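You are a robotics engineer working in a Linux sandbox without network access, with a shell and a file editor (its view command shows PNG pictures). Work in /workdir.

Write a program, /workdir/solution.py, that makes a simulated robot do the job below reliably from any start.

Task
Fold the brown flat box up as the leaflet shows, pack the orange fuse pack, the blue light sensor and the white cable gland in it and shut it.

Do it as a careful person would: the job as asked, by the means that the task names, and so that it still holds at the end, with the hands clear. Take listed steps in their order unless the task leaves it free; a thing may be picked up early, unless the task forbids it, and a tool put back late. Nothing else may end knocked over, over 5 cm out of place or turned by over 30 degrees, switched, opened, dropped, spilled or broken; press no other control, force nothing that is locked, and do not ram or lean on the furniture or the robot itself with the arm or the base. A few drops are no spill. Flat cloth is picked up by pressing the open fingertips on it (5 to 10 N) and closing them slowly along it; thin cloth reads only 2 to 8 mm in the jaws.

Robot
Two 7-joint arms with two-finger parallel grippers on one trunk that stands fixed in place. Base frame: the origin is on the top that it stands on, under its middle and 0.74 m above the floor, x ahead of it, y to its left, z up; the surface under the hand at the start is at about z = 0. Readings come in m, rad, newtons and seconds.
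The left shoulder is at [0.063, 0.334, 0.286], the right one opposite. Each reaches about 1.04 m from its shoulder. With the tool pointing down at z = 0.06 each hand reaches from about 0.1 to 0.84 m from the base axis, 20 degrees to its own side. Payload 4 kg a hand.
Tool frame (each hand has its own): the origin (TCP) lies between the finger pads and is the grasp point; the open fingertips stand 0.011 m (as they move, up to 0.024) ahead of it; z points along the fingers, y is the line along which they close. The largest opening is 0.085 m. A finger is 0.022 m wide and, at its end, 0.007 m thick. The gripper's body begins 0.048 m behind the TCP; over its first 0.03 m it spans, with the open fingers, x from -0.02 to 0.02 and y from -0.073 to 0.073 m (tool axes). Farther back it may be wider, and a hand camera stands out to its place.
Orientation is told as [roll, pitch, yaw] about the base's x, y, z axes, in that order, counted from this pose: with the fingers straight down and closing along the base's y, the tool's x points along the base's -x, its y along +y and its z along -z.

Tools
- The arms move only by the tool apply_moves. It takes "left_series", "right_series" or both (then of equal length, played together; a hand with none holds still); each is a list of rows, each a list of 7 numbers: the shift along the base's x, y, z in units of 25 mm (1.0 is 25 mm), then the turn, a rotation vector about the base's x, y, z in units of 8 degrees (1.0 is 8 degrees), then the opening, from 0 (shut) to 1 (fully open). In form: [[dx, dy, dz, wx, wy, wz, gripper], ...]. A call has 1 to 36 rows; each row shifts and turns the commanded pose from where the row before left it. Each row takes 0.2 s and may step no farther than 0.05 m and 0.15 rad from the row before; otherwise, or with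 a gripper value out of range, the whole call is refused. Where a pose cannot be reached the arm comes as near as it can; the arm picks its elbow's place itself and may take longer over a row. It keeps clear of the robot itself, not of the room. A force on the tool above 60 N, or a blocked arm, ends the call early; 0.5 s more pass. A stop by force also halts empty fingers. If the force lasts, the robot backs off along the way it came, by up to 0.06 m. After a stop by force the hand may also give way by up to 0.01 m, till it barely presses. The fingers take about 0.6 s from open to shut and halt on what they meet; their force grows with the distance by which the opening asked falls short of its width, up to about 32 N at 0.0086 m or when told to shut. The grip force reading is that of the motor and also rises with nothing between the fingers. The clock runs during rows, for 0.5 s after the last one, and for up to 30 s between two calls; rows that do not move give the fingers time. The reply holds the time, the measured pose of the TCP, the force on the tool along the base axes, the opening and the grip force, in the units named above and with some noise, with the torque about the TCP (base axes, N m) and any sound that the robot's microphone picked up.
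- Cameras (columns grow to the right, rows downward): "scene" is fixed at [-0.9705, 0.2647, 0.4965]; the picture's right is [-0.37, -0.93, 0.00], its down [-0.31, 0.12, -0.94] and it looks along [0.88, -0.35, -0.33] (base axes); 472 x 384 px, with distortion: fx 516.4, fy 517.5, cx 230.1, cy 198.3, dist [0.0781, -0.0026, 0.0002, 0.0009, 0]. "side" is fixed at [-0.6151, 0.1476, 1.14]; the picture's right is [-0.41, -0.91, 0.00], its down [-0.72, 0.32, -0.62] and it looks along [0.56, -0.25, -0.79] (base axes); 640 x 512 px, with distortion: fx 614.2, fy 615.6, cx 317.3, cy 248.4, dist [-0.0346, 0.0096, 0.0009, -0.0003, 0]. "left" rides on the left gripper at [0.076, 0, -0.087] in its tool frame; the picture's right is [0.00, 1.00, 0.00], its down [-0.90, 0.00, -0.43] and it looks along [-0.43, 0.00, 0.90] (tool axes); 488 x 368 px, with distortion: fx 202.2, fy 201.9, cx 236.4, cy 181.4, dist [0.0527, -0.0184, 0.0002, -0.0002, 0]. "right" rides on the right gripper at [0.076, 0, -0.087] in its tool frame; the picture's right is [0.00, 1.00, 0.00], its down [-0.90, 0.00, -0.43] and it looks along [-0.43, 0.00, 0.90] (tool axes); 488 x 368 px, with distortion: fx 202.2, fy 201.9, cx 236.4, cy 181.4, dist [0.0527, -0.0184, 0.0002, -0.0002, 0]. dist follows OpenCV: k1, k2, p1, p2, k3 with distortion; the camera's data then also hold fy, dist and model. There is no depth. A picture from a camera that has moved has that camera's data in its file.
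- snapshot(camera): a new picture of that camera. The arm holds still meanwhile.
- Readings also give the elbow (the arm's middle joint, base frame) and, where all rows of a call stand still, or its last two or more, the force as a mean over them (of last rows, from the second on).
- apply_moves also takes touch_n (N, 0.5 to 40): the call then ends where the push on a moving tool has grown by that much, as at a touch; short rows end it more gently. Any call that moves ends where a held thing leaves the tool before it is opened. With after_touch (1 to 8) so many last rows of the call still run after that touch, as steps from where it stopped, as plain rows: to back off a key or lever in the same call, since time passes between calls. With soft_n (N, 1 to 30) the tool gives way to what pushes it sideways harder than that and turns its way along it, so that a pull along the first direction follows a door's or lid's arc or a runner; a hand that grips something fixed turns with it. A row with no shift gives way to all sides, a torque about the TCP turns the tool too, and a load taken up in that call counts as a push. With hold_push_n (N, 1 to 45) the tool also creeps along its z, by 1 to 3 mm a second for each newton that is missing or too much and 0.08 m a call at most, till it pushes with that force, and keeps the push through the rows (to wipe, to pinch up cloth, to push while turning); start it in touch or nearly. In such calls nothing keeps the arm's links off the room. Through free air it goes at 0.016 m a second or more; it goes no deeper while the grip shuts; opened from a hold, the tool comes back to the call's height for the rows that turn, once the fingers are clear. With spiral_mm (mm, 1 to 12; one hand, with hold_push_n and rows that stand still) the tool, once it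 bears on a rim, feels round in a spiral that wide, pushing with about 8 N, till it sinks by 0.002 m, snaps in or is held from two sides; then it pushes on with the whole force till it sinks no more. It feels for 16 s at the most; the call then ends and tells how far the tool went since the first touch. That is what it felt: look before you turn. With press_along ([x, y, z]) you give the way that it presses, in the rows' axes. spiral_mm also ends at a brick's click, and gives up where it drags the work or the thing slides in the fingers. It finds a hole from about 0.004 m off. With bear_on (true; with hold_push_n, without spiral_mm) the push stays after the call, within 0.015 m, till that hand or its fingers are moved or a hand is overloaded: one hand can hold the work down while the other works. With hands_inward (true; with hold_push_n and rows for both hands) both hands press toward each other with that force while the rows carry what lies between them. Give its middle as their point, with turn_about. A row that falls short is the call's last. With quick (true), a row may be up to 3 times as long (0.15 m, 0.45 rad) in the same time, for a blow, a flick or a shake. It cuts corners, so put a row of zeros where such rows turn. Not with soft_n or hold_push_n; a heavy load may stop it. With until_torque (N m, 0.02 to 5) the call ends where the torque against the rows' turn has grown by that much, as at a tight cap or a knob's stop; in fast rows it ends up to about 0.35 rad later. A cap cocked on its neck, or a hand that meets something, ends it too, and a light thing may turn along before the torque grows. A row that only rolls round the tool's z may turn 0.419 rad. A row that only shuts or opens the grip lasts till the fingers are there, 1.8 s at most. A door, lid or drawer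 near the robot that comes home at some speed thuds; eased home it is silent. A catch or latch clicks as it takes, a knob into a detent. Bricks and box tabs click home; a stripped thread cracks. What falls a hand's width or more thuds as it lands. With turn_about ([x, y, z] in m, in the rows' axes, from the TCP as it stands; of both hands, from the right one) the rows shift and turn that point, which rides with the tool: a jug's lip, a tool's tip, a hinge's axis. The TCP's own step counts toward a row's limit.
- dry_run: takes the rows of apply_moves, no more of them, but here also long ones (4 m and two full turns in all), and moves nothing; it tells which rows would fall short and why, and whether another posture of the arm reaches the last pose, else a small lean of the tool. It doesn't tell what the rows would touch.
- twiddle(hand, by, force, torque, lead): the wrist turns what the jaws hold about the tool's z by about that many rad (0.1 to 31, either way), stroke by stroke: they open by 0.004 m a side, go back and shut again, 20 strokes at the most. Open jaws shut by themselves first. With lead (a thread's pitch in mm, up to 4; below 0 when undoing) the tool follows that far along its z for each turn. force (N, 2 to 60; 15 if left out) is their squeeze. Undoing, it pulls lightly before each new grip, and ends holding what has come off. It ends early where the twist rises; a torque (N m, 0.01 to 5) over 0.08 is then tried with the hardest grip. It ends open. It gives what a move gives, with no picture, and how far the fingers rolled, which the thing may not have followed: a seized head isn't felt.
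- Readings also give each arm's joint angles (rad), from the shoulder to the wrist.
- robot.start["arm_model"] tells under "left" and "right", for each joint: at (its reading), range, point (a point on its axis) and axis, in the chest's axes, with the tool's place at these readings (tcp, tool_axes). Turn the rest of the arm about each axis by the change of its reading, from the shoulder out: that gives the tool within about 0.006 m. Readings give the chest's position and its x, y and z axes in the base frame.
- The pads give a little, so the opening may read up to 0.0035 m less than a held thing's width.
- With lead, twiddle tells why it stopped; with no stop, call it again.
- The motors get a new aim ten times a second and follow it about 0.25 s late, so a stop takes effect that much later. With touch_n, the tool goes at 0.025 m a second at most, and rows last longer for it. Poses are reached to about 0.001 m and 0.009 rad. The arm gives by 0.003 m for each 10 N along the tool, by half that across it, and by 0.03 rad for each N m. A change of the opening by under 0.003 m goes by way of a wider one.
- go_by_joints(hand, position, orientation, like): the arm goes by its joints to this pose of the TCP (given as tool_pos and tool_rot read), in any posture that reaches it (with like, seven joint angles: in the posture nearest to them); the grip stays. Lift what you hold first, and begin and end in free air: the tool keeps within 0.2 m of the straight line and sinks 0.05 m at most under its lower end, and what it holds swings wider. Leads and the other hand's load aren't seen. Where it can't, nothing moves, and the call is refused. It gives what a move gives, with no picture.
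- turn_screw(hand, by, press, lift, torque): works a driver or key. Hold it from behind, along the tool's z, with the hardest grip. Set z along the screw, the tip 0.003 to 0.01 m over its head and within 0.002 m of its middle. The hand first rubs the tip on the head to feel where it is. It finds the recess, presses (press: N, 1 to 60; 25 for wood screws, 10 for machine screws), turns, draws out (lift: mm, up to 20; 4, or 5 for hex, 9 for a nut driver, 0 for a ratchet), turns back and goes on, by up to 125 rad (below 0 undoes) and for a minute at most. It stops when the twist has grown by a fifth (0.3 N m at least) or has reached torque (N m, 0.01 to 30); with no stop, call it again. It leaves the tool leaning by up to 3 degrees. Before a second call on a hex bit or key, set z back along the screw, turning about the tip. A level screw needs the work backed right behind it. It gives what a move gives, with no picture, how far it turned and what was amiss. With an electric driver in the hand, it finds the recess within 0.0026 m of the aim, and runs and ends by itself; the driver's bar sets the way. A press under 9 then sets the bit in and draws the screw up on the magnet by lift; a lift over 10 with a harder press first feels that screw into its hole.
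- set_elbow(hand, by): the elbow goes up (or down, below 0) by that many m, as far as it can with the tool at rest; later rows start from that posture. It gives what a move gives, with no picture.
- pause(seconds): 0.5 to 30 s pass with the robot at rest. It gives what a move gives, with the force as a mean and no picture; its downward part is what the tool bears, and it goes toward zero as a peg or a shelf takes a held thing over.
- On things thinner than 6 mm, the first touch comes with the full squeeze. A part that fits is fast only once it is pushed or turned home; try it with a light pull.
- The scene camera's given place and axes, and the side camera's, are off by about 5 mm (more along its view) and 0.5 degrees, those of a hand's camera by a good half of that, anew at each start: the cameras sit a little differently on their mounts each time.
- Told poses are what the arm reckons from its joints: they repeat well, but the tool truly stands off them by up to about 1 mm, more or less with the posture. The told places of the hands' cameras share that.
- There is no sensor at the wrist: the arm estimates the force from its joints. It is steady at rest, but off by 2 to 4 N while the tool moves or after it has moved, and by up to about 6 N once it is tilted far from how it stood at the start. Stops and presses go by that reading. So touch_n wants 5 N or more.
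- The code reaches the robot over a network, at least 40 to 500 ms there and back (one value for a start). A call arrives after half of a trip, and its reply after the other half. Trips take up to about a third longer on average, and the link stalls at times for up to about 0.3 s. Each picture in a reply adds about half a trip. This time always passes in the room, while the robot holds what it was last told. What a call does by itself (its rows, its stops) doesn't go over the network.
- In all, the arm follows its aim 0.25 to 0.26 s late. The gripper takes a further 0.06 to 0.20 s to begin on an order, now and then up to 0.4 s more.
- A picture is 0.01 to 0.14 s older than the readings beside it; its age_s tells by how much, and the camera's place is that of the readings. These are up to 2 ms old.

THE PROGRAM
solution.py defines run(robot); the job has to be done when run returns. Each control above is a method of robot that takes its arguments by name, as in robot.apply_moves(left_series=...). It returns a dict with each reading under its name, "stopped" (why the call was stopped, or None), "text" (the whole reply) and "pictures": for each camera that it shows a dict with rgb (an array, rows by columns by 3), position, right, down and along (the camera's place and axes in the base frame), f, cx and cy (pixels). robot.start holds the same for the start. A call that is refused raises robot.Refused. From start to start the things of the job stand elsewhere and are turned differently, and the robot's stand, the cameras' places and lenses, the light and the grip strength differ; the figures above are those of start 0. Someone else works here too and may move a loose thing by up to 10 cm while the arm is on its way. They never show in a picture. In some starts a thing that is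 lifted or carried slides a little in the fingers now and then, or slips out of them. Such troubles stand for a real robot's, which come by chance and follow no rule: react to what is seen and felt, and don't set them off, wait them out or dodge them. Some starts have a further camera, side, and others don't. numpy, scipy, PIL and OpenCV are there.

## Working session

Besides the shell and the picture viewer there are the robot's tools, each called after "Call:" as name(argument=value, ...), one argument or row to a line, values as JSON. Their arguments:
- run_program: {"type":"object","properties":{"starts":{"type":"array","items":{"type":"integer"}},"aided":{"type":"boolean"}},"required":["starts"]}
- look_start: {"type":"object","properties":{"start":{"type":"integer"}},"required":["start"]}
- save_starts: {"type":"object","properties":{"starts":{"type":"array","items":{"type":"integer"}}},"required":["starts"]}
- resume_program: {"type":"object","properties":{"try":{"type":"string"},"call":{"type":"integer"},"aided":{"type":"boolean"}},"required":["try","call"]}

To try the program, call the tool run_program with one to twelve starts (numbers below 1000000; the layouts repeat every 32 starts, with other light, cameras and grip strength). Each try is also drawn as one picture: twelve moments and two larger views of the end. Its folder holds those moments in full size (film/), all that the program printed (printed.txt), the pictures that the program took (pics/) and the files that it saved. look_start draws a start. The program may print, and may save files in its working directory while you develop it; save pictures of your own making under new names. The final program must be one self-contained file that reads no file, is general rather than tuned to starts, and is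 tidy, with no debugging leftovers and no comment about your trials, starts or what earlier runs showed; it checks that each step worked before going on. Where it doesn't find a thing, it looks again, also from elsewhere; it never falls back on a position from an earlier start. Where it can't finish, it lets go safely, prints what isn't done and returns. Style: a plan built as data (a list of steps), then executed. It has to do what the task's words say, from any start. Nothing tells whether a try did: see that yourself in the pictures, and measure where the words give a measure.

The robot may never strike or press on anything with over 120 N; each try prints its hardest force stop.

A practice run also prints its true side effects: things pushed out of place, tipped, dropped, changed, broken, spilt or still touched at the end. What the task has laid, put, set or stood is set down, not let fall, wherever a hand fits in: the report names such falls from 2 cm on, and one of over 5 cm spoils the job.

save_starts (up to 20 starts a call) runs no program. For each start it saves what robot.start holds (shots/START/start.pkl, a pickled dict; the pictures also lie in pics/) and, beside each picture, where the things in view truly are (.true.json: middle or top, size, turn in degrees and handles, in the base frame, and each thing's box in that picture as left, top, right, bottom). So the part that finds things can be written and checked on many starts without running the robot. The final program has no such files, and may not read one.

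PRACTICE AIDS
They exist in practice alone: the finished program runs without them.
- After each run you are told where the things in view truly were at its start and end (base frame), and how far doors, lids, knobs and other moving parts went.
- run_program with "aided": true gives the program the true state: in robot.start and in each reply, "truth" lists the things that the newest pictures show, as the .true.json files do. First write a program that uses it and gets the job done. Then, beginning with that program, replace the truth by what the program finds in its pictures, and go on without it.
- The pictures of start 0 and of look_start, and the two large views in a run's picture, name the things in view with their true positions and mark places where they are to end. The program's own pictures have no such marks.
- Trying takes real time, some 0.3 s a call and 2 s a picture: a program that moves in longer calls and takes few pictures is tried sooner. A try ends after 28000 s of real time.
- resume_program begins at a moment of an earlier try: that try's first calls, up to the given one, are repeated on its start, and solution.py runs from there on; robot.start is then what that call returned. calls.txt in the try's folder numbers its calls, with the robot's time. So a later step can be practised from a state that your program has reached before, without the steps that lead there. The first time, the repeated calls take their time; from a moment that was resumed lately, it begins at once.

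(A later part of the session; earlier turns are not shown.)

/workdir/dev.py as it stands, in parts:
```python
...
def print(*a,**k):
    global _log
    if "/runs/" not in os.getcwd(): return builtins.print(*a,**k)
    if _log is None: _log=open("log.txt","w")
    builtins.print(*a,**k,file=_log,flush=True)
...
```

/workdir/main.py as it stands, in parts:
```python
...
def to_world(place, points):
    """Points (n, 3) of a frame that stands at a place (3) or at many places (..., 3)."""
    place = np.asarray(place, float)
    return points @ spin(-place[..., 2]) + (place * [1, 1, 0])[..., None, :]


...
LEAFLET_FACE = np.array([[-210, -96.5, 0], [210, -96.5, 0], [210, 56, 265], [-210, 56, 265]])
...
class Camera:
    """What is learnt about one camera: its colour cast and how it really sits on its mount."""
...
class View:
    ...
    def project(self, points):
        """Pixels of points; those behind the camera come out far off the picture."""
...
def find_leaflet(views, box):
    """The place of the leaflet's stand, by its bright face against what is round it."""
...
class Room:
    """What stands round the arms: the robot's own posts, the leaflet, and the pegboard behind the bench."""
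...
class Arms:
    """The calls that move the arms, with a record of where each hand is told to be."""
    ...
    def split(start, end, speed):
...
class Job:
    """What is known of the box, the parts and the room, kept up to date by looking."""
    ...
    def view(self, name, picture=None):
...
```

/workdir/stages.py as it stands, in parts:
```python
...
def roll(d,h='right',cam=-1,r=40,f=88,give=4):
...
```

View /tmp/m.png

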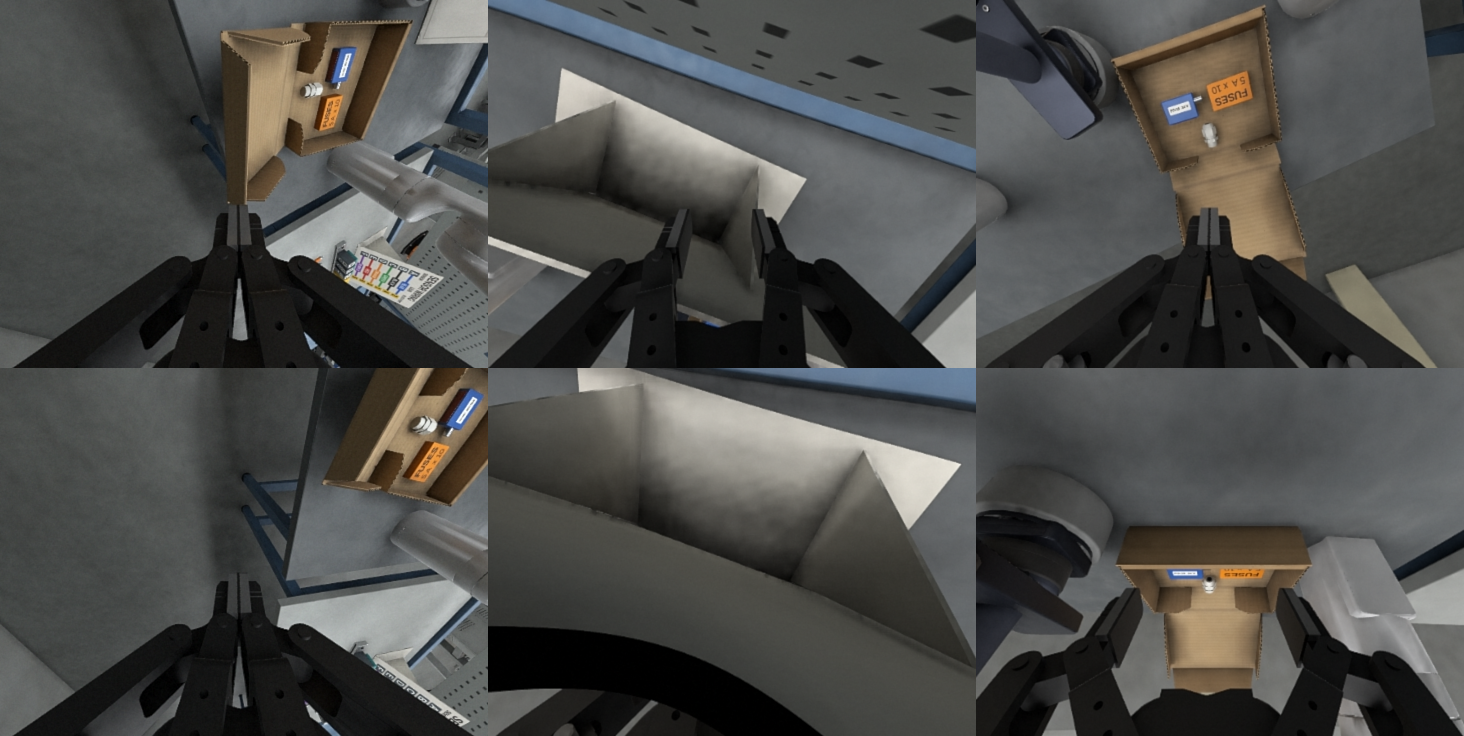

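```bash
cd /workdir && printf "import sys; sys.path.insert(0,'/workdir')\nfrom devjob import go\ndef run(robot): go(robot,steps=0)\n" > solution.py; grep -h "leaflet err" runs/066_*/log.txt; cat src/3_vision.py
```

```text
  leaflet err [3.  1.5 0.3] bench err [ 1.5  0.9 -0.7]
  leaflet err [2.  0.1 0.3] bench err [ 3.5  3.6 -1.2]
  leaflet err [-0.5  1.  -0.1] bench err [ 3.2  0.  -0.1]
  leaflet err [ 23.2 -19.8  -2.2] bench err [ 7.8 -4.  -0.2]
  leaflet err [-4.5  0.5  1. ] bench err [-50.2  53.2  -0. ]
  leaflet err [ 0.7  1.3 -0.1] bench err [-46.7  52.1   0.4]
  leaflet err [ 2.5 14.5 -2.1] bench err [-6.   5.3 -0.6]
  leaflet err [ 0.3  0.8 -0.1] bench err [ 0.6 -8.1 -0.6]
  leaflet err [ 15.5 -15.    0.4] bench err [13.8  1.7 -0.1]
  leaflet err [ 2.6 -0.6  0. ] bench err [ 9.4  3.1 -0.5]
  leaflet err [ 5.  16.  -0.2] bench err [-4.2 10.7  0.3]
  leaflet err [-0.9  2.9  0.2] bench err [-0.7  8.3  0.2]
  leaflet err [-2.5 -1.  -1.2] bench err [-8.2  3.8 -0.2]
  leaflet err [ 1.1  2.1 -0.5] bench err [ 2.6  3.  -0. ]
  leaflet err [ 62.   18.5 -12.7] bench err [5.6 9.2 0.3]
  leaflet err [-2.2  4.1 -0.1] bench err [11.3 16.5  0.9]
  leaflet err [-2.5 -2.5 -1.2] bench err [-36.4   4.5   3.8]
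  leaflet err [ 3.  -1.  -0.4] bench err [-23.4  23.5   0.1]
  leaflet err [-5.  3. -0.] bench err [ 3.5  0.2 -0. ]
  leaflet err [-2.5  4.6  0.1] bench err [ 9.1 -1.3  0.1]
  leaflet err [  6.  -11.   -0.3] bench err [  8.4 -13.1  -0.3]
  leaflet err [1.8 0.6 0.4] bench err [ 5.3 -9.   0.4]
  leaflet err [ 2.5  4.  -0.5] bench err [ 0.3 23.8  0.5]
  leaflet err [-13.1 -84.3   0.9] bench err [ 4.8 19.7  0.9]


# ---------------------------------------------------------------- seeing

class Camera:
    """What is learnt about one camera: its colour cast and how it really sits on its mount."""

    def __init__(self, name, picture):
        self.on_hand = name in HANDS
        self.mount = np.zeros(6)
        self.mount_doubt = np.repeat([3.0, 0.3] if self.on_hand else [6.0, 0.5], 3)
        rgb = picture["rgb"] + 4.0
        warmth, bright = np.log(rgb[..., 0] / rgb[..., 2]), rgb.mean(2)
        self.cast = np.median(warmth[(bright > 50) & (bright < 200) & (np.abs(warmth) < 0.27)])


class View:
    """A picture with its geometry, its colours and the places in it that the robot may cover."""

    def __init__(self, camera, picture, robot_balls):
        self.camera = camera
        self.told = 1000 * np.array(picture["position"]), np.array([picture[k] for k in ("right", "down", "along")])
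        self.focal = np.array([picture["f"], picture.get("fy", picture["f"])])
        self.centre = np.array([picture["cx"], picture["cy"]])
        self.dist = np.array(picture.get("dist", np.zeros(5)), float)
        self.rgb = picture["rgb"].astype(np.float32) + 4
        soft = cv2.GaussianBlur(self.rgb, (0, 0), 0.7)
        self.warmth = np.log(soft[..., 0] / soft[..., 2]) - np.float32(camera.cast)
        self.shade = np.log(soft.mean(2))
        self.robot = self.mask(*robot_balls)
        self.clear = (~self.robot).astype(np.float32)
        brown = np.clip((self.warmth - 0.24) / 0.1, -1, 1) * ((self.warmth < 0.95) & (soft[..., 0] > 24))
        self.card = self.brown = np.where(self.robot, 0, brown).astype(np.float32)

    def frame(self):
        origin, axes = self.told
        mount = self.camera.mount
        return origin + mount[:3] @ axes, cv2.Rodrigues(np.radians(mount[3:]))[0] @ axes

    def project(self, points):
        """Pixels of points; those behind the camera come out far off the picture."""
        origin, axes = self.frame()
        seen = (points - origin) @ axes.T
        x, y = np.moveaxis(seen[..., :2] / np.maximum(seen[..., 2:], 1e-3), -1, 0)
        k1, k2, p1, p2, k3 = self.dist
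        r2 = np.minimum(x * x + y * y, 3)
        gain = 1 + r2 * (k1 + r2 * (k2 + r2 * k3))
        bent = np.stack([x * gain + p2 * r2 + 2 * x * (p1 * y + p2 * x) * (r2 < 3),
                         y * gain + p1 * r2 + 2 * y * (p1 * y + p2 * x) * (r2 < 3)], -1)
        return np.clip(np.where(seen[..., 2:] > 1e-3, bent * self.focal + self.centre, -9000), -9000, 9000)

    def rays(self, pixels):
        flat = ((pixels - self.centre) / self.focal).reshape(-1, 1, 2)
        xy = cv2.undistortPoints(flat, np.eye(3), self.dist)[:, 0]
        return unit(np.c_[xy, np.ones(len(xy))]) @ self.frame()[1]

    def on_level(self, pixels, height):
        """Where pixels' rays meet a level plane."""
        origin, rays = self.frame()[0], self.rays(pixels)
        return origin + rays * (height - origin[2]) / np.minimum(rays[:, 2:], -1e-6)

    def read(self, image, pixels):
        """Values of an image at pixels (..., 2), zero outside it."""
        flat = pixels.reshape(-1, 2).astype(np.float32)
        rows = np.pad(flat, ((0, 1024 - len(flat) % 1024), (0, 0))).reshape(-1, 1024, 2)
        values = cv2.remap(image, rows, None, cv2.INTER_LINEAR).reshape(-1, *image.shape[2:])
        return values[:len(flat)].reshape(pixels.shape[:-1] + image.shape[2:])

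    def hull(self, points):
        """The pixels that a convex body covers."""
        origin, axes = self.frame()
        points = np.vstack([points, *[np.linspace(a, b, 9) for a, b in itertools.combinations(points, 2)]])
        points = points[(points - origin) @ axes[2] > 10]
        image = np.zeros(self.shade.shape, np.uint8)
        if len(points) > 2:
            cv2.fillConvexPoly(image, cv2.convexHull(self.project(points).astype(np.int32)), 1)
        return image > 0

    def mask(self, centres, radii):
        """The pixels that balls cover, but for the balls that hold the camera itself."""
        rows, columns = (np.arange(0.5, size, 2) for size in self.shade.shape)
        ways = centres - self.frame()[0]
        clear = norm(ways) > 1.3 * radii
        tangents = np.sqrt(norm(ways[clear]) ** 2 - radii[clear] ** 2)
        covered = (self.rays(grid(rows, columns)[:, ::-1]) @ ways[clear].T > tangents).any(1)
        return cv2.resize(covered.reshape(len(rows), -1).astype(np.uint8), self.shade.shape[::-1]) > 0

    def ignore_leaflet(self, place):
        """The drawings on the leaflet are as brown as the box."""
        self.leaflet = np.zeros_like(self.robot)
        if place is not None:
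            self.leaflet = self.hull(to_world(place, (LEAFLET - [0, 0, 130]) * 1.06 + [0, 0, 130]))
        self.card = np.where(self.leaflet, np.minimum(self.brown, 0), self.brown)


def climb(score, start, steps, rounds=4, reach=2):
    """Pattern search round a start for the highest score, with ever smaller steps."""
    moves = grid(*[np.arange(-reach, reach + 1)] * len(start)) * steps
    for k in range(rounds):
        tried = start + moves / 2 ** k
        values = score(tried)
        start = tried[np.argmax(values)]
    return start, values.max()


def find_blank(views):
    """The place of the flat blank, by matching its shape with the brown that lies on the bench."""
    cell, half = 6.0, 1080
    axis = np.arange(-half, half + 1, cell)
    ground = grid(axis, axis, [CARD]).reshape(len(axis), len(axis), 3)
    brown = sum(view.read(view.card, view.project(ground)) for view in views).clip(-1, 1)
    shape = np.zeros((121, 121), np.uint8)
    for panel in PANELS.values():
        cv2.fillConvexPoly(shape, np.round(panel.corners[:, 1::-1] / cell + 60).astype(np.int32), 1)
    shape = cv2.morphologyEx(shape, cv2.MORPH_CLOSE, np.ones((3, 3)))
    pattern = (2.0 * shape - cv2.dilate(shape, np.ones((11, 11)))).astype(np.float32)
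    best = (-np.inf,)
    for yaw in np.arange(0, 360, 4.0):
        turned = cv2.warpAffine(pattern, cv2.getRotationMatrix2D((60, 60), yaw, 1), pattern.shape)
        _, value, _, (j, i) = cv2.minMaxLoc(cv2.filter2D(brown, -1, turned, borderType=cv2.BORDER_CONSTANT))
        best = max(best, (value / np.abs(pattern).sum(), axis[i], axis[j], wrap(yaw)))
    return np.array(best[1:]) if best[0] > 0.3 else None


def find_leaflet(views, box):
    """The place of the leaflet's stand, by its bright face against what is round it."""
    middle = LEAFLET_FACE.mean(0)
    edge, ways = rim(LEAFLET_FACE, 45)
    out = np.cross(ways, unit(np.cross(*np.diff(LEAFLET_FACE[:3], axis=0))))
    inner = middle + (edge - middle) * np.resize([0.35, 0.7, 0.88], len(edge))[:, None]
    papers = []
    for view in views:
        level = np.median(view.shade[(view.shade > np.log(50)) & (np.abs(view.warmth) < 0.2)])
        paper = np.maximum(np.clip((view.shade - level - 0.28) / 0.1, -1, 1), view.card) * view.clear
        for name in PANELS:
            paper[view.hull(to_world(box, PANELS[name].corners))] = -0.5
        papers.append(cv2.GaussianBlur(paper.astype(np.float32), (0, 0), 2))

    def fronts(view, places):
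        return ((view.frame()[0][:2] - places[:, :2]) * spin(places[:, 2])[:, :2, 1]).sum(1) < 0.5 * view.frame()[0][2]

    def filled(places):
        probes = to_world(places, np.vstack([inner, edge + 35 * out]))
        weights = np.repeat([1, -0.7], len(edge)) / len(edge)
        return sum(view.read(paper, view.project(probes)) @ weights * fronts(view, places)
                   for view, paper in zip(views, papers) if not view.camera.on_hand)

    def outlined(places):
        total = 0
        for view in views:
            a, b = (view.project(to_world(places, edge + k * out)) for k in (-5, 7))
            step = np.clip(view.read(view.shade, a) - view.read(view.shade, b), -0.4, 0.4)
            total = total + (step * view.read(view.clear, a) * view.read(view.clear, b)).mean(1) * fronts(view, places)
        return total + 0.2 * filled(places)

    spots = grid(np.arange(-720, 721, 40), np.arange(-720, 721, 40)) + box[:2]
    spots = spots[(norm(spots - box[:2]) > 220) & (norm(spots - box[:2]) < 720)]
    away = np.degrees(np.arctan2(*(spots - box[:2]).T[::-1])) - 90
    places = np.vstack([np.c_[spots, away + offset] for offset in np.arange(-72, 73, 12)])
    starts = [climb(filled, place, [15, 15, 5], 2)[0] for place in places[np.argsort(-filled(places))[:6]]]
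    place, value = max((climb(outlined, start, [8, 8, 2.5]) for start in starts), key=lambda found: found[1])
    return place if value > 0.15 else None


def find_bench(views, leaflet, standing):
    """The place of the bench top, from its edges; its back, with the pegboard, lies behind the leaflet."""
    def contrast(yaw, axis, offsets, span):
        line = grid(offsets, span, [0])[:, [axis, 1 - axis, 2]].reshape(len(offsets), -1, 3) @ spin(-yaw)
        total = 0
        for view in views:
            a, b = (view.project(line + k * spin(yaw)[:, axis]) for k in (-6, 6))
            usable = (view.clear * ~view.leaflet * (view.card < 0)).astype(np.float32)
            step = np.clip(view.read(view.shade, a) - view.read(view.shade, b), -0.2, 0.2)
            total = total + (step * (np.minimum(view.read(usable, a), view.read(usable, b)) > 0.99)).mean(1)
        return total

    def middle(yaw, axis, span):
        on = to_local((0, 0, yaw), standing)[:, axis]
        half = BENCH_HALF[axis]
        offsets = np.arange(on.max() - half - 10, on.min() + half + 11, 4.0)
        if not len(offsets):
            return -np.inf, 0
        value = contrast(yaw, axis, offsets + half, span) - contrast(yaw, axis, offsets - half, span)
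        return value.max(), offsets[np.argmax(value)]

    def across(yaw):
        on = to_local((0, 0, yaw), standing)[:, 0]
        return (*middle(yaw, 1, np.linspace(on.min() - 80, on.max() + 250, 60)), yaw)

    yaw = max(across(leaflet[2] + k) for k in np.arange(-30, 31, 1.5))[2]
    _, y, yaw = max(across(yaw + k) for k in np.arange(-1, 1.1, 0.5))
    value, x = middle(yaw, 0, np.linspace(y - 330, y + 330, 50))
    return np.r_[spin(yaw)[:2, :2] @ [x, y], yaw] if np.isfinite(value) else None


def outline_matches(view, frames, reach):
    """Points on the box's outline against the background, and where the picture shows that outline."""
    origin = view.frame()[0]
    rows = []
    for i, (name, panel) in enumerate(PANELS.items()):
        R, t = frames[name]
        points = panel.rim @ R.T + t
        pixels = view.project(points)
        along = unit(view.project(points + np.cross(panel.outward, Z) @ R.T) - pixels)
        normal = along[:, ::-1] * [1, -1]
        normal *= np.sign(((view.project(points + panel.outward @ R.T) - pixels) * normal).sum(1))[:, None]
        face = np.sign(((view.project(points + R[:, 2]) - pixels) * normal).sum(1))
        flat = panel.rim + np.outer(face, Z) * CARD / 2
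        rows.append(np.c_[np.full(len(flat), i), flat, view.project(flat @ R.T + t), normal, panel.on_hinge])
    rows = np.vstack(rows)
    rows = rows[view.read(view.clear, rows[:, 4:6]) > 0.99]
    for k in (2, 5):
        if len(rows):
            rows = rows[cast(origin, view.rays(rows[:, 4:6] + k * rows[:, 6:8]), frames)[0] < 0]
    if not len(rows):
        return rows, 0
    shifts = np.arange(-reach - 3, reach + 4)
    profile = view.read(view.card, rows[:, None, 4:6] + shifts[:, None] * rows[:, None, 6:8])
    drop = (profile[:, :-6] + profile[:, 1:-5] - profile[:, 5:-1] - profile[:, 6:]) / 4
    best = np.argmax(drop - 0.01 * np.abs(shifts[3:-3]), 1)
    known = (np.abs(profile) > 0).mean(1) > 0.9
    found = drop[np.arange(len(rows)), best] > 0.7
    rows, shift = rows[found], shifts[3:-3][best[found]].astype(float)
    for _ in range(2 * bool(len(rows))):
        line = rows[:, None, 4:6] + (shift[:, None] + np.linspace(-2.5, 2.5, 11))[..., None] * rows[:, None, 6:8]
        colours = view.read(view.rgb, line)
        contrast = colours[:, :1] - colours[:, -1:]
        share = ((colours - colours[:, -1:]) * contrast).sum(2) / ((contrast ** 2).sum(2) + 1)
        shift += np.clip(0.5 * share.clip(0, 1).sum(1) - 2.75, -1.5, 1.5)
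    rows[:, 4:6] += shift[:, None] * rows[:, 6:8]
    return rows, (known | found).sum()


class Fit(NamedTuple):
    """The box's place, how many points and what share of its outline were found there, and the doubt in mm."""
    place: np.ndarray
    found: int
    share: float
    doubt: float


def fit_box(views, place, angles, calibrate=False):
    """Fits the box's place, its folded hinges and, if asked, the cameras' mounts to its outline."""
    cameras = list({id(view.camera): view.camera for view in views}.values()) if calibrate else []
    prior = np.r_[place, list(angles.values()), np.zeros(6 * len(cameras))]
    doubt = np.concatenate([[40, 40, 15], np.full(len(angles), 5.0), *[camera.mount_doubt for camera in cameras]])
    state = np.concatenate([prior[:3 + len(angles)], *[camera.mount for camera in cameras]])

    def apply(values):
        for camera, mount in zip(cameras, values[3 + len(angles):].reshape(-1, 6)):
            camera.mount = mount
        return fold(dict(zip(angles, values[3:])), values[:3])

    def misses(values, matches):
        frames = apply(values).values()
        R, t = (np.array(column) for column in zip(*frames))
        out = []
        for view, (rows, _) in zip(views, matches):
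            i = rows[:, 0].astype(int)
            pixels = view.project(np.einsum("nij,nj->ni", R[i], rows[:, 1:4]) + t[i])
            out.append(((pixels - rows[:, 4:6]) * rows[:, 6:8]).sum(1))
        return np.concatenate(out)

    for reach, slack in ((12, 5), (9, 3), (6, 1.5), (4, 1), (3, 0.8)):
        matches = [outline_matches(view, apply(state), reach) for view in views]
        trust = np.concatenate([np.where(rows[:, 8] > 0, 0.3, 1) * (1 if view.camera.on_hand else 0.15)
                                for view, (rows, _) in zip(views, matches)]) / 4
        miss = misses(state, matches)
        slope = np.array([misses(state + step, matches) - miss for step in 0.01 * np.eye(len(state))]).T / 0.01
        move = np.zeros(len(state))
        for _ in range(3):
            weight = trust / (1 + ((miss + slope @ move) / slack) ** 2)
            stiffness = slope.T @ (weight[:, None] * slope) + np.diag(doubt ** -2.0)
            move = np.linalg.solve(stiffness, (prior - state) / doubt ** 2 - slope.T @ (weight * miss))
        state = state + move
    found = (np.abs(misses(state, matches)) < 2).sum()
    spread = np.sqrt(np.diag(np.linalg.inv(stiffness))[:3]) * [1, 1, 3]
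    return Fit(state[:3], found, found / max(20, sum(count for _, count in matches)), spread.max())


def seek_box(views, place, angles):
    """The likeliest place of the box within a good hand's width of where it was."""
    frames, inside = fold(angles), card_points(angles)[::3]
    around = grid(np.arange(-200, 201, 16), np.arange(-240, 381, 16), [0])
    near = norm(around[:, None, :2] - inside[None, :, :2]).min(1)
    around = around[near < 60]
    probes = []
    for view in views:
        origin = to_local(place, view.frame()[0])
        bare = around[cast(origin, unit(around - origin), frames)[0] < 0][::2]
        weights = np.r_[np.full(len(inside), 1 / len(inside)), np.full(len(bare), -1 / max(1, len(bare)))]
        probes.append((np.vstack([inside, bare]), weights))

    def score(places):
        return sum(view.read(view.card, view.project(to_world(places, points))) @ weights
                   for view, (points, weights) in zip(views, probes))

    places = place + grid(np.arange(-120, 121, 20), np.arange(-120, 121, 20), np.arange(-30, 31, 10))
    return climb(score, places[np.argmax(score(places))], [8, 8, 4], 3)[0]


def locate_box(views, place, angles):
    """Fits the box at the place where it was, or at one nearby that the pictures bear out much better."""
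    fit = fit_box(views, place, angles)
    if fit.share < 0.75 or fit.doubt > 1.5:
        other = fit_box(views, seek_box(views, place, angles), angles)
        if other.found > 1.2 * fit.found + 10 and other.share > fit.share - 0.05:
            return other
    return fit


def measure_hinges(views, place, angles, names):
    """The angles of some hinges that best explain the outline and the shading, and their lead over others."""
    moving = [n for n in PANELS if any(n in branch(name) for name in names)]
    coarse = grid(*[np.linspace(0, 126, 8 if len(names) > 1 else 22)] * len(names))
    swept = to_world(place, np.vstack([card_points({**angles, **dict(zip(names, tried))}, moving)[::5]
                                       for tried in grid(*[(0, 45, 90, 126)] * len(names))]))
    sights = []
    for view in views:
        corners = view.project(swept)
        low = np.maximum(corners.min(0) - 12, 0)
        high = np.minimum(corners.max(0) + 12, view.shade.shape[::-1])
        step = max(1.0, np.sqrt(np.prod(np.maximum(high - low, 0)) / 6000))
        pixels = grid(np.arange(low[0], high[0], step), np.arange(low[1], high[1], step))
        pixels = pixels[np.abs(view.read(view.card, pixels)) > 0.5]
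        if len(pixels):
            origin, rays = view.frame()[0], view.rays(pixels)
            behind = cast(origin, rays, fold(angles, place), [n for n in PANELS if n not in moving])
            brown, shade = view.read(view.card, pixels) > 0, view.read(view.shade, pixels)
            sights.append((origin, rays, *behind, brown, shade, step))

    def cost(tried):
        frames, total = fold({**angles, **dict(zip(names, tried))}, place), 0
        for origin, rays, behind, far, brown, shade, step in sights:
            label, depth = cast(origin, rays, frames, moving)
            label = np.where(depth < far, label, behind)
            both = brown & (label >= 0)
            mean = np.bincount(label[both], shade[both]) / np.maximum(np.bincount(label[both]), 1)
            uneven = np.minimum(((shade[both] - mean[label[both]]) / 0.35) ** 2, 1).sum()
            total += ((brown != (label >= 0)).sum() + 0.7 * uneven) * step ** 2
        return total

    def costs(tried):
        return np.array([cost(row) for row in tried])

    rough = costs(coarse)
    best, least = max((climb(lambda tried: -costs(tried), start, 9, 3, 1) for start in coarse[np.argsort(rough)[:3]]),
                      key=lambda found: found[1])
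    others = np.abs(np.cumsum(coarse - best, 1)[:, -2:]).max(1) > 25
    return dict(zip(names, best)), rough[others].min() + least


class Find(NamedTuple):
    place: np.ndarray
    doubt: float


def part_pixels(view, name):
    """The pixels that may belong to a part, and a measure by which it stands out from what is round it."""
    if "blue" in name:
        return (view.warmth < -0.3) & (view.shade > np.log(24)), -view.warmth
    if "orange" in name:
        return (view.warmth > 0.86) & (view.rgb[..., 0] > 48), view.warmth
    blue = cv2.GaussianBlur(view.rgb[..., 2], (0, 0), 0.7)
    ground = np.maximum(cv2.medianBlur(blue.clip(0, 255).astype(np.uint8), 61), 0.9 * np.median(blue[~view.robot]))
    white = (blue > 1.25 * ground) & (np.abs(view.warmth - 0.03) < 0.2)
    return white, np.log(blue) - np.minimum(view.warmth + 0.2, 0) * 9


def find_part(view, name):
    """The places at which a view shows something of a part's colour and size."""
    length, width, height = PARTS[name].size
    maybe, strength = part_pixels(view, name)
    maybe = cv2.morphologyEx((maybe & ~view.leaflet).astype(np.uint8), cv2.MORPH_CLOSE, np.ones((3, 3)))
    finds = []
    for contour in cv2.findContours(maybe, cv2.RETR_EXTERNAL, cv2.CHAIN_APPROX_NONE)[0]:
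        hull = cv2.convexHull(contour)
        pixels = hull[:, 0].astype(float)
        if cv2.contourArea(hull) < 20 or view.rays(pixels)[:, 2].max() > -0.35:
            continue
        blob = cv2.fillConvexPoly(np.zeros_like(maybe), hull, 1)
        ring = cv2.dilate(blob, np.ones((11, 11))) > cv2.dilate(blob, np.ones((5, 5)))
        blob = blob > 0
        hidden = view.robot[blob].mean()
        if np.percentile(strength[blob], 65) < np.percentile(strength[ring], 80) + 0.28 or hidden > 0.4:
            continue
        centre, sides, yaw = cv2.minAreaRect(view.on_level(pixels, height / 2)[:, :2].astype(np.float32))
        yaw += 90 * (sides[1] > sides[0])
        sight = to_local((*centre, yaw), view.frame()[0]) - Z * height / 2
        pixel = norm(sight) ** 2 / sight[2] / view.focal[0]
        smear = height * np.abs(sight[:2]) / sight[2]
        excess = np.array([max(sides), min(sides)]) + pixel - (length, width)
        slack = 0.2 * np.array([length, width]) + 3 + pixel
        whole = (pixels > 1).all() and (pixels < np.array(maybe.shape[::-1]) - 2).all()
        on_edge = [0, max(0, 0.8 * width - height)]
        if whole and (excess > -slack - on_edge).all() and (excess < smear.max() + slack).all():
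            doubt = pixel + 0.15 * norm(smear) + 0.3 * norm(excess - smear) + 20 * hidden
            finds.append(Find(np.array([*centre, yaw]), doubt))
    return finds
```

Call:
run_program(
  starts=[86,69,72],
  aided=true,
)

```text
start 86: the program ran to its end; ended at 35 s after 15 calls; force stops 0; side effects: none; picture: runs/070_start86/film.png
truly, at the start (base frame, m): brown flat box middle [0.212, -0.179, 0.002], turned -179.0 degrees; orange fuse pack middle [0.196, 0.08, 0.009], turned -15.0 degrees; brown flat box inside top [0.212, -0.181, 0.003], turned -179.0 degrees; blue light sensor middle [0.245, 0.247, 0.009], turned -128.0 degrees; white cable gland middle [0.145, 0.188, 0.01], turned 135.0 degrees; brown flat box left side middle [0.334, -0.178, 0.002], turned to 0.0 degrees (shut 90.0, open 0.0); brown flat box left front ear middle [0.333, -0.07, 0.002], turned to -0.0 degrees (shut 90.0, open 0.0); brown flat box left back ear middle [0.335, -0.284, 0.002], turned to 0.0 degrees (shut 90.0, open 0.0); brown flat box front wall middle [0.211, -0.072, 0.002], turned to -0.0 degrees (shut 90.0, open 0.0); brown flat box wall top middle [0.21, -0.043, 0.002], turned to -0.0 degrees (shut 90.0, open 0.0); brown flat box back wall middle [0.213, -0.286, 0.002], turned to -0.0 degrees (shut 90.0, open 0.0); brown flat box left lid wing middle [0.326, -0.39, 0.002], turned to 0.0 degrees (shut 90.0, open 0.0); brown flat box inner wall middle [0.21, -0.015, 0.002], turned to -0.0 degrees (shut 90.0, open 0.0); brown flat box lid middle [0.215, -0.388, 0.002], turned to 0.0 degrees (shut 90.0, open 0.0)
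truly, at the end (base frame, m): brown flat box middle [0.212, -0.179, 0.002], turned -179.0 degrees; orange fuse pack middle [0.196, 0.08, 0.009], turned -15.0 degrees; brown flat box inside top [0.212, -0.181, 0.003], turned -179.0 degrees; blue light sensor middle [0.245, 0.247, 0.009], turned -128.0 degrees; white cable gland middle [0.145, 0.188, 0.01], turned 135.0 degrees; brown flat box back wall middle [0.213, -0.286, 0.002], turned to -0.0 degrees (shut 90.0, open 0.0); brown flat box right back ear middle [0.091, -0.287, 0.002], turned to 0.0 degrees (shut 90.0, open 0.0); brown flat box right side middle [0.09, -0.181, 0.002], turned to 0.0 degrees (shut 90.0, open 0.0); brown flat box left back ear middle [0.335, -0.284, 0.002], turned to 0.0 degrees (shut 90.0, open 0.0); brown flat box left side middle [0.334, -0.178, 0.002], turned to 0.0 degrees (shut 90.0, open 0.0); brown flat box lid middle [0.215, -0.388, 0.002], turned to 0.0 degrees (shut 90.0, open 0.0); brown flat box front wall middle [0.211, -0.072, 0.002], turned to -0.0 degrees (shut 90.0, open 0.0); brown flat box right lid wing middle [0.103, -0.393, 0.002], turned to 0.0 degrees (shut 90.0, open 0.0); brown flat box wall top middle [0.21, -0.043, 0.002], turned to -0.0 degrees (shut 90.0, open 0.0); brown flat box left lid wing middle [0.326, -0.39, 0.002], turned to 0.0 degrees (shut 90.0, open 0.0); brown flat box right front ear middle [0.089, -0.073, 0.002], turned to -0.0 degrees (shut 90.0, open 0.0)
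truly, parts that move: brown flat box left side turns from 90 (shut) to 0 (open) degrees: 0 at the start, 0 to 0 on the way, 0 at the end; brown flat box left front ear turns from 90 (shut) to 0 (open) degrees: -0 at the start, -0 to -0 on the way, -0 at the end; brown flat box left back ear turns from 90 (shut) to 0 (open) degrees: 0 at the start, 0 to 0 on the way, 0 at the end; brown flat box front wall turns from 90 (shut) to 0 (open) degrees: -0 at the start, -0 to -0 on the way, -0 at the end; brown flat box wall top turns from 90 (shut) to 0 (open) degrees: -0 at the start, -0 to -0 on the way, -0 at the end; brown flat box back wall turns from 90 (shut) to 0 (open) degrees: -0 at the start, -0 to -0 on the way, -0 at the end; brown flat box left lid wing turns from 90 (shut) to 0 (open) degrees: 0 at the start, 0 to 0 on the way, 0 at the end; brown flat box inner wall turns from 90 (shut) to 0 (open) degrees: -0 at the start, -0 to -0 on the way, -0 at the end

start 69: the program ran to its end; ended at 49 s after 19 calls; force stops 0; side effects: none; picture: runs/070_start69/film.png
truly, at the start (base frame, m): brown flat box middle [0.01, 0.155, 0.002], turned 8.0 degrees; orange fuse pack middle [0.175, -0.063, 0.009], turned -150.0 degrees; brown flat box inside top [0.01, 0.156, 0.003], turned 8.0 degrees; blue light sensor middle [0.013, -0.137, 0.009], turned -140.0 degrees; white cable gland middle [0.098, -0.168, 0.01], turned -98.0 degrees; leaflet middle [0.328, 0.309, 0.133], turned -89.0 degrees; brown flat box right front ear middle [0.146, 0.065, 0.002], turned to -0.0 degrees (shut 90.0, open 0.0); brown flat box right side middle [0.131, 0.171, 0.002], turned to 0.0 degrees (shut 90.0, open 0.0); brown flat box right back ear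 middle [0.116, 0.277, 0.002], turned to 0.0 degrees (shut 90.0, open 0.0)
truly, at the end (base frame, m): brown flat box middle [0.01, 0.155, 0.002], turned 8.0 degrees; orange fuse pack middle [0.175, -0.063, 0.009], turned -150.0 degrees; brown flat box inside top [0.01, 0.156, 0.003], turned 8.0 degrees; blue light sensor middle [0.013, -0.137, 0.009], turned -140.0 degrees; white cable gland middle [0.098, -0.168, 0.01], turned -98.0 degrees; brown flat box wall top middle [0.029, 0.02, 0.002], turned to -0.0 degrees (shut 90.0, open 0.0); brown flat box inner wall middle [0.033, -0.008, 0.002], turned to -0.0 degrees (shut 90.0, open 0.0); brown flat box front wall middle [0.025, 0.048, 0.002], turned to -0.0 degrees (shut 90.0, open 0.0); brown flat box right front ear middle [0.146, 0.065, 0.002], turned to -0.0 degrees (shut 90.0, open 0.0); brown flat box back wall middle [-0.005, 0.261, 0.002], turned to -0.0 degrees (shut 90.0, open 0.0); brown flat box right side middle [0.131, 0.171, 0.002], turned to 0.0 degrees (shut 90.0, open 0.0); brown flat box left side middle [-0.111, 0.138, 0.002], turned to 0.0 degrees (shut 90.0, open 0.0); brown flat box right back ear middle [0.116, 0.277, 0.002], turned to 0.0 degrees (shut 90.0, open 0.0); brown flat box left back ear middle [-0.125, 0.244, 0.002], turned to 0.0 degrees (shut 90.0, open 0.0); brown flat box left front ear middle [-0.096, 0.031, 0.002], turned to -0.0 degrees (shut 90.0, open 0.0); brown flat box lid middle [-0.019, 0.362, 0.002], turned to 0.0 degrees (shut 90.0, open 0.0)
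truly, parts that move: brown flat box right front ear turns from 90 (shut) to 0 (open) degrees: -0 at the start, -0 to -0 on the way, -0 at the end; brown flat box right side turns from 90 (shut) to 0 (open) degrees: 0 at the start, 0 to 0 on the way, 0 at the end; brown flat box right back ear turns from 90 (shut) to 0 (open) degrees: 0 at the start, 0 to 0 on the way, 0 at the end; brown flat box wall top turns from 90 (shut) to 0 (open) degrees: -0 at the start, -0 to -0 on the way, -0 at the end; brown flat box front wall turns from 90 (shut) to 0 (open) degrees: -0 at the start, -0 to -0 on the way, -0 at the end; brown flat box inner wall turns from 90 (shut) to 0 (open) degrees: -0 at the start, -0 to -0 on the way, -0 at the end; brown flat box left front ear turns from 90 (shut) to 0 (open) degrees: -0 at the start, -0 to -0 on the way, -0 at the end; brown flat box back wall turns from 90 (shut) to 0 (open) degrees: -0 at the start, -0 to -0 on the way, -0 at the end

start 72: the program ran to its end; ended at 35 s after 14 calls; force stops 0; side effects: none; picture: runs/070_start72/film.png
truly, at the start (base frame, m): brown flat box middle [0.162, -0.143, 0.002], turned -178.0 degrees; orange fuse pack middle [0.08, 0.179, 0.009], turned -92.0 degrees; brown flat box inside top [0.162, -0.145, 0.003], turned -178.0 degrees; blue light sensor middle [0.202, 0.117, 0.009], turned 72.0 degrees; white cable gland middle [0.012, 0.103, 0.01], turned 70.0 degrees; brown flat box left back ear middle [0.287, -0.246, 0.002], turned to 0.0 degrees (shut 90.0, open 0.0); brown flat box left side middle [0.284, -0.14, 0.002], turned to -0.0 degrees (shut 90.0, open 0.0); brown flat box left front ear middle [0.281, -0.032, 0.002], turned to -0.0 degrees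 (shut 90.0, open 0.0); brown flat box left lid wing middle [0.279, -0.352, 0.002], turned to 0.0 degrees (shut 90.0, open 0.0); brown flat box inner wall middle [0.157, 0.022, 0.002], turned to -0.0 degrees (shut 90.0, open 0.0); brown flat box wall top middle [0.158, -0.007, 0.002], turned to -0.0 degrees (shut 90.0, open 0.0); brown flat box front wall middle [0.159, -0.036, 0.002], turned to -0.0 degrees (shut 90.0, open 0.0); brown flat box back wall middle [0.165, -0.25, 0.002], turned to -0.0 degrees (shut 90.0, open 0.0); brown flat box lid middle [0.167, -0.352, 0.002], turned to 0.0 degrees (shut 90.0, open 0.0)
truly, at the end (base frame, m): brown flat box middle [0.162, -0.143, 0.002], turned -178.0 degrees; orange fuse pack middle [0.08, 0.179, 0.009], turned -92.0 degrees; brown flat box inside top [0.162, -0.145, 0.003], turned -178.0 degrees; blue light sensor middle [0.202, 0.117, 0.009], turned 72.0 degrees; white cable gland middle [0.012, 0.103, 0.01], turned 70.0 degrees; brown flat box back wall middle [0.165, -0.25, 0.002], turned to -0.0 degrees (shut 90.0, open 0.0); leaflet middle [-0.199, -0.256, 0.133], turned 78.0 degrees; brown flat box right side middle [0.04, -0.146, 0.002], turned to 0.0 degrees (shut 90.0, open 0.0); brown flat box right back ear middle [0.043, -0.253, 0.002], turned to 0.0 degrees (shut 90.0, open 0.0); brown flat box left side middle [0.284, -0.14, 0.002], turned to -0.0 degrees (shut 90.0, open 0.0); brown flat box left back ear middle [0.287, -0.246, 0.002], turned to 0.0 degrees (shut 90.0, open 0.0); brown flat box front wall middle [0.159, -0.036, 0.002], turned to -0.0 degrees (shut 90.0, open 0.0); brown flat box lid middle [0.167, -0.352, 0.002], turned to 0.0 degrees (shut 90.0, open 0.0); brown flat box right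 front ear middle [0.037, -0.039, 0.002], turned to -0.0 degrees (shut 90.0, open 0.0); brown flat box wall top middle [0.158, -0.007, 0.002], turned to -0.0 degrees (shut 90.0, open 0.0); brown flat box right lid wing middle [0.056, -0.358, 0.002], turned to 0.0 degrees (shut 90.0, open 0.0)
truly, parts that move: brown flat box left back ear turns from 90 (shut) to 0 (open) degrees: 0 at the start, 0 to 0 on the way, 0 at the end; brown flat box left side turns from 90 (shut) to 0 (open) degrees: -0 at the start, -0 to -0 on the way, -0 at the end; brown flat box left front ear turns from 90 (shut) to 0 (open) degrees: -0 at the start, -0 to -0 on the way, -0 at the end; brown flat box left lid wing turns from 90 (shut) to 0 (open) degrees: 0 at the start, 0 to 0 on the way, 0 at the end; brown flat box inner wall turns from 90 (shut) to 0 (open) degrees: -0 at the start, -0 to -0 on the way, -0 at the end; brown flat box wall top turns from 90 (shut) to 0 (open) degrees: -0 at the start, -0 to -0 on the way, -0 at the end; brown flat box front wall turns from 90 (shut) to 0 (open) degrees: -0 at the start, -0 to -0 on the way, -0 at the end; brown flat box back wall turns from 90 (shut) to 0 (open) degrees: -0 at the start, -0 to -0 on the way, -0 at the end
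```

```bash
cd /workdir && grep -H "leaflet err" runs/070_*/log.txt runs/066_start*/log.txt | sed 's/runs.//; s/.log.txt//' | awk '{print}' | cut -c1-100; cat > vw.py <<'E'
"""rebuild views of a dev run"""
import pickle,json,glob,os,main
from main import *
from PIL import Image
ROOMS=pickle.load(open('/workdir/rooms.pkl','rb'))
def load(run,steps=('survey',)):
    rec=pickle.load(open(f'/workdir/runs/{run}/views.pkl','rb'))
    pics={}
    for f in glob.glob(f'/workdir/runs/{run}/pics/*.json'):
        if 'true' in f: continue
        d=json.load(open(f)); pics.setdefault((f.split('_')[-1][:-5],tuple(d['position']),tuple(d['along'])),[]).append(f[:-5]+'.png')
    job=Job.__new__(Job); job.room=Room(); job.cameras={}; job.arms=Arms.__new__(Arms); out=[]; used={}
    for r in rec:
        p=dict(r['picture']); key=(r['name'],tuple(p['position']),tuple(p['along']))
        fs=sorted(pics[key]); k=used[key]=used.get(key,-1)+1
        if steps and r['step'] not in steps: continue
        p['rgb']=np.array(Image.open(fs[min(k,len(fs)-1)]).convert('RGB'))
        if r['name'] not in job.cameras: job.cameras[r['name']]=Camera(r['name'],p)
        job.arms.readings=r['readings']; job.arms.carrying=r['carrying']
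        v=job.view(r['name'],p); v.rec=r; out.append(v)
    return out
def sheet(views,shapes,f='/tmp/m.png',cols=3,w=488,h=368):
    o=Image.new('RGB',(w*cols,h*((len(views)+cols-1)//cols)))
    for i,v in enumerate(views):
        im=(v.rgb-4).clip(0,255).astype(np.uint8).copy()
        for pts,c in shapes:
            P=np.vstack([np.linspace(a,b,12) for a,b in zip(pts,np.roll(pts,-1,0))]); q=v.project(P)
            for a,b in zip(q,q[1:]):
                if abs(a).max()<2000 and abs(b).max()<2000: cv2.line(im,tuple(a.astype(int).tolist()),tuple(b.astype(int).tolist()),c,1)
        o.paste(Image.fromarray(im).resize((w,h)),(w*(i%cols),h*(i//cols)))
    o.save(f)
E
python3 - <<'E'
from vw import *
V=load('070_start86'); R=ROOMS[22]; print(len(V),[v.rec['name'] for v in V])
n0=sum(v.rec['call']==0 for v in V)
L=find_leaflet(V[n0:],R['box']); print(L,R['leaflet'])
sheet(V,[(to_world(L,LEAFLET_FACE),(255,0,0)),(to_world(R['leaflet'],LEAFLET_FACE),(0,255,0))],cols=4,w=400,h=300)
E
```

```text
070_start69:  leaflet err [ 0.   8.  -0.3] bench err [-0.6 -0.8 -0.3]
070_start69:  leaflet err [ 1.8  1.3 -0.3] bench err [ 4.3 -7.5  0.2]
070_start72:  leaflet err [ 13.5 -32.   -1.8] bench err [-3.3 -3.5 -0.3]
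070_start72:  leaflet err [ 26.7 -31.5  -0.8] bench err [-0.9 11.5  0.2]
070_start86:  leaflet err [ 4.5 19.   0.1] bench err [-3.4  3.9  0.1]
070_start86:  leaflet err [ 8.9 16.6  0.3] bench err [-5.6  4.2 -0.2]
066_start2:  leaflet err [3.  1.5 0.3] bench err [ 1.5  0.9 -0.7]
066_start2:  leaflet err [2.  0.1 0.3] bench err [ 3.5  3.6 -1.2]
066_start21:  leaflet err [-0.5  1.  -0.1] bench err [ 3.2  0.  -0.1]
066_start21:  leaflet err [ 23.2 -19.8  -2.2] bench err [ 7.8 -4.  -0.2]
066_start32:  leaflet err [-4.5  0.5  1. ] bench err [-50.2  53.2  -0. ]
066_start32:  leaflet err [ 0.7  1.3 -0.1] bench err [-46.7  52.1   0.4]
066_start35:  leaflet err [ 2.5 14.5 -2.1] bench err [-6.   5.3 -0.6]
066_start35:  leaflet err [ 0.3  0.8 -0.1] bench err [ 0.6 -8.1 -0.6]
066_start38:  leaflet err [ 15.5 -15.    0.4] bench err [13.8  1.7 -0.1]
066_start38:  leaflet err [ 2.6 -0.6  0. ] bench err [ 9.4  3.1 -0.5]
066_start39:  leaflet err [ 5.  16.  -0.2] bench err [-4.2 10.7  0.3]
066_start39:  leaflet err [-0.9  2.9  0.2] bench err [-0.7  8.3  0.2]
066_start41:  leaflet err [-2.5 -1.  -1.2] bench err [-8.2  3.8 -0.2]
066_start41:  leaflet err [ 1.1  2.1 -0.5] bench err [ 2.6  3.  -0. ]
066_start42:  leaflet err [ 62.   18.5 -12.7] bench err [5.6 9.2 0.3]
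066_start42:  leaflet err [-2.2  4.1 -0.1] bench err [11.3 16.5  0.9]
066_start43:  leaflet err [-2.5 -2.5 -1.2] bench err [-36.4   4.5   3.8]
066_start43:  leaflet err [ 3.  -1.  -0.4] bench err [-23.4  23.5   0.1]
066_start44:  leaflet err [-5.  3. -0.] bench err [ 3.5  0.2 -0. ]
066_start44:  leaflet err [-2.5  4.6  0.1] bench err [ 9.1 -1.3  0.1]
066_start46:  leaflet err [  6.  -11.   -0.3] bench err [  8.4 -13.1  -0.3]
066_start46:  leaflet err [1.8 0.6 0.4] bench err [ 5.3 -9.   0.4]
066_start63:  leaflet err [ 2.5  4.  -0.5] bench err [ 0.3 23.8  0.5]
066_start63:  leaflet err [-13.1 -84.3   0.9] bench err [ 4.8 19.7  0.9]
10 ['scene', 'right', 'left', 'side', 'left', 'left', 'right', 'right', 'scene', 'side']
[-228.5        -144.5          86.68057109] [-231.         -142.5          86.69515353]
```

View /tmp/m.png

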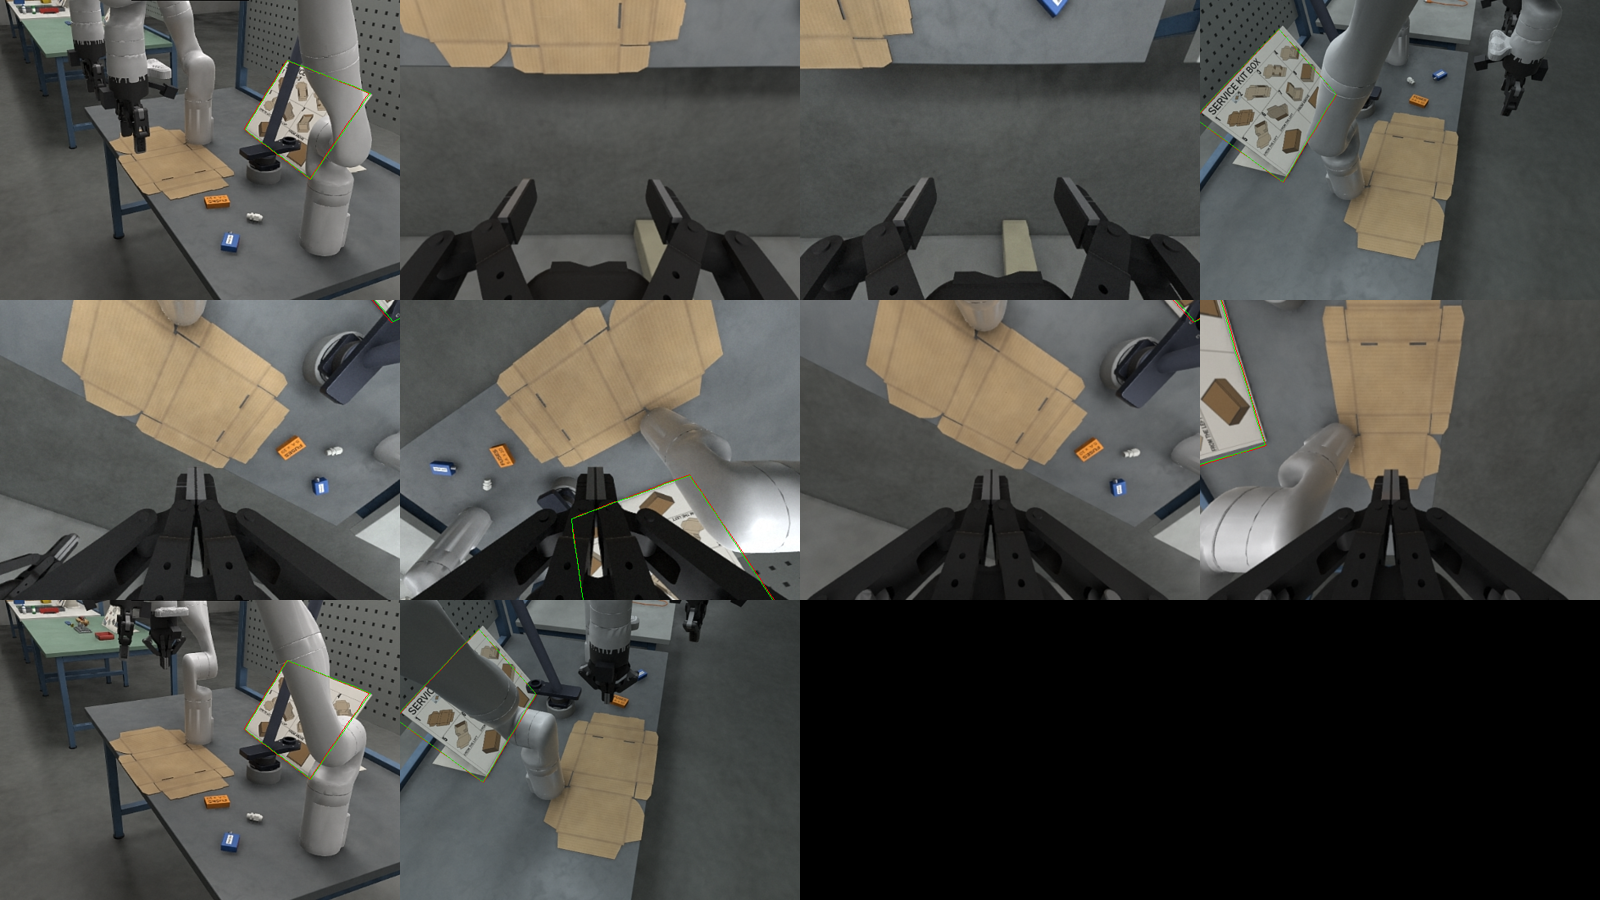

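```bash
cd /workdir && ls runs/069_start86/pics | head -30 | tr '\n' ' '; echo; ls runs/070_start86/pics | tr '\n' ' '; python3 - <<'E'
import json,glob
for run in ('069_start86','070_start86'):
    for f in sorted(glob.glob(f'runs/{run}/pics/*.json'))[:14]:
        if 'true' not in f: d=json.load(open(f)); print(f[5:],d['position'],d['along'])
E
```

```text
000_left.json 000_left.png 000_right.json 000_right.png 000_scene.json 000_scene.png 000_side.json 000_side.png 008_left.json 008_left.png 011_left.json 011_left.png 015_right.json 015_right.png 018_right.json 018_right.png 019_scene.json 019_scene.png 020_side.json 020_side.png 026_right.json 026_right.png 045_right.json 045_right.png 054_right.json 054_right.png 058_right.json 058_right.png 076_right.json 076_right.png 
000_left.json 000_left.png 000_right.json 000_right.png 000_scene.json 000_scene.png 000_side.json 000_side.png 008_left.json 008_left.png 011_left.json 011_left.png 015_right.json 015_right.png 018_right.json 018_right.png 019_scene.json 019_scene.png 020_side.json 020_side.png 069_start86/pics/000_left.json [0.3562, 0.1558, 0.3734] [0.4293, -0.0008, -0.9032]
069_start86/pics/000_right.json [0.3575, -0.1526, 0.3833] [0.4301, -0.0016, -0.9029]
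069_start86/pics/000_scene.json [0.652, 0.9309, 0.6631] [-0.371, -0.8067, -0.4599]
069_start86/pics/000_side.json [0.2918, -0.7285, 0.8205] [-0.1259, 0.5777, -0.8064]
069_start86/pics/008_left.json [0.1568, -0.2508, 0.4293] [0.3723, 0.214, -0.9031]
069_start86/pics/011_left.json [0.2625, -0.2509, 0.4299] [-0.3744, 0.2144, -0.9021]
069_start86/pics/015_right.json [0.157, -0.2501, 0.4293] [0.371, 0.2107, -0.9044]
069_start86/pics/018_right.json [0.2101, -0.1592, 0.4293] [0.0005, -0.4328, -0.9015]
069_start86/pics/019_scene.json [0.652, 0.9309, 0.6631] [-0.371, -0.8067, -0.4599]
069_start86/pics/020_side.json [0.2918, -0.7285, 0.8205] [-0.1259, 0.5777, -0.8064]
069_start86/pics/026_right.json [0.2941, 0.0524, 0.2033] [-0.6293, 0.1698, -0.7585]
069_start86/pics/045_right.json [0.3131, 0.3306, 0.2043] [-0.3945, -0.5147, -0.7612]
069_start86/pics/054_right.json [0.3266, 0.1651, 0.3795] [-0.3754, -0.2182, -0.9008]
069_start86/pics/058_right.json [0.3428, 0.2572, 0.2035] [-0.4775, -0.4445, -0.7579]
070_start86/pics/000_left.json [0.3562, 0.1558, 0.3734] [0.4293, -0.0008, -0.9032]
070_start86/pics/000_right.json [0.3575, -0.1526, 0.3833] [0.4301, -0.0016, -0.9029]
070_start86/pics/000_scene.json [0.652, 0.9309, 0.6631] [-0.371, -0.8067, -0.4599]
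070_start86/pics/000_side.json [0.2918, -0.7285, 0.8205] [-0.1259, 0.5777, -0.8064]
070_start86/pics/008_left.json [0.1579, -0.2511, 0.4296] [0.3692, 0.2156, -0.904]
070_start86/pics/011_left.json [0.2622, -0.2502, 0.4298] [-0.3755, 0.211, -0.9025]
070_start86/pics/015_right.json [0.158, -0.2507, 0.4294] [0.37, 0.2128, -0.9043]
070_start86/pics/018_right.json [0.2092, -0.1591, 0.429] [0.0041, -0.4326, -0.9016]
070_start86/pics/019_scene.json [0.652, 0.9309, 0.6631] [-0.371, -0.8067, -0.4599]
070_start86/pics/020_side.json [0.2918, -0.7285, 0.8205] [-0.1259, 0.5777, -0.8064]
```

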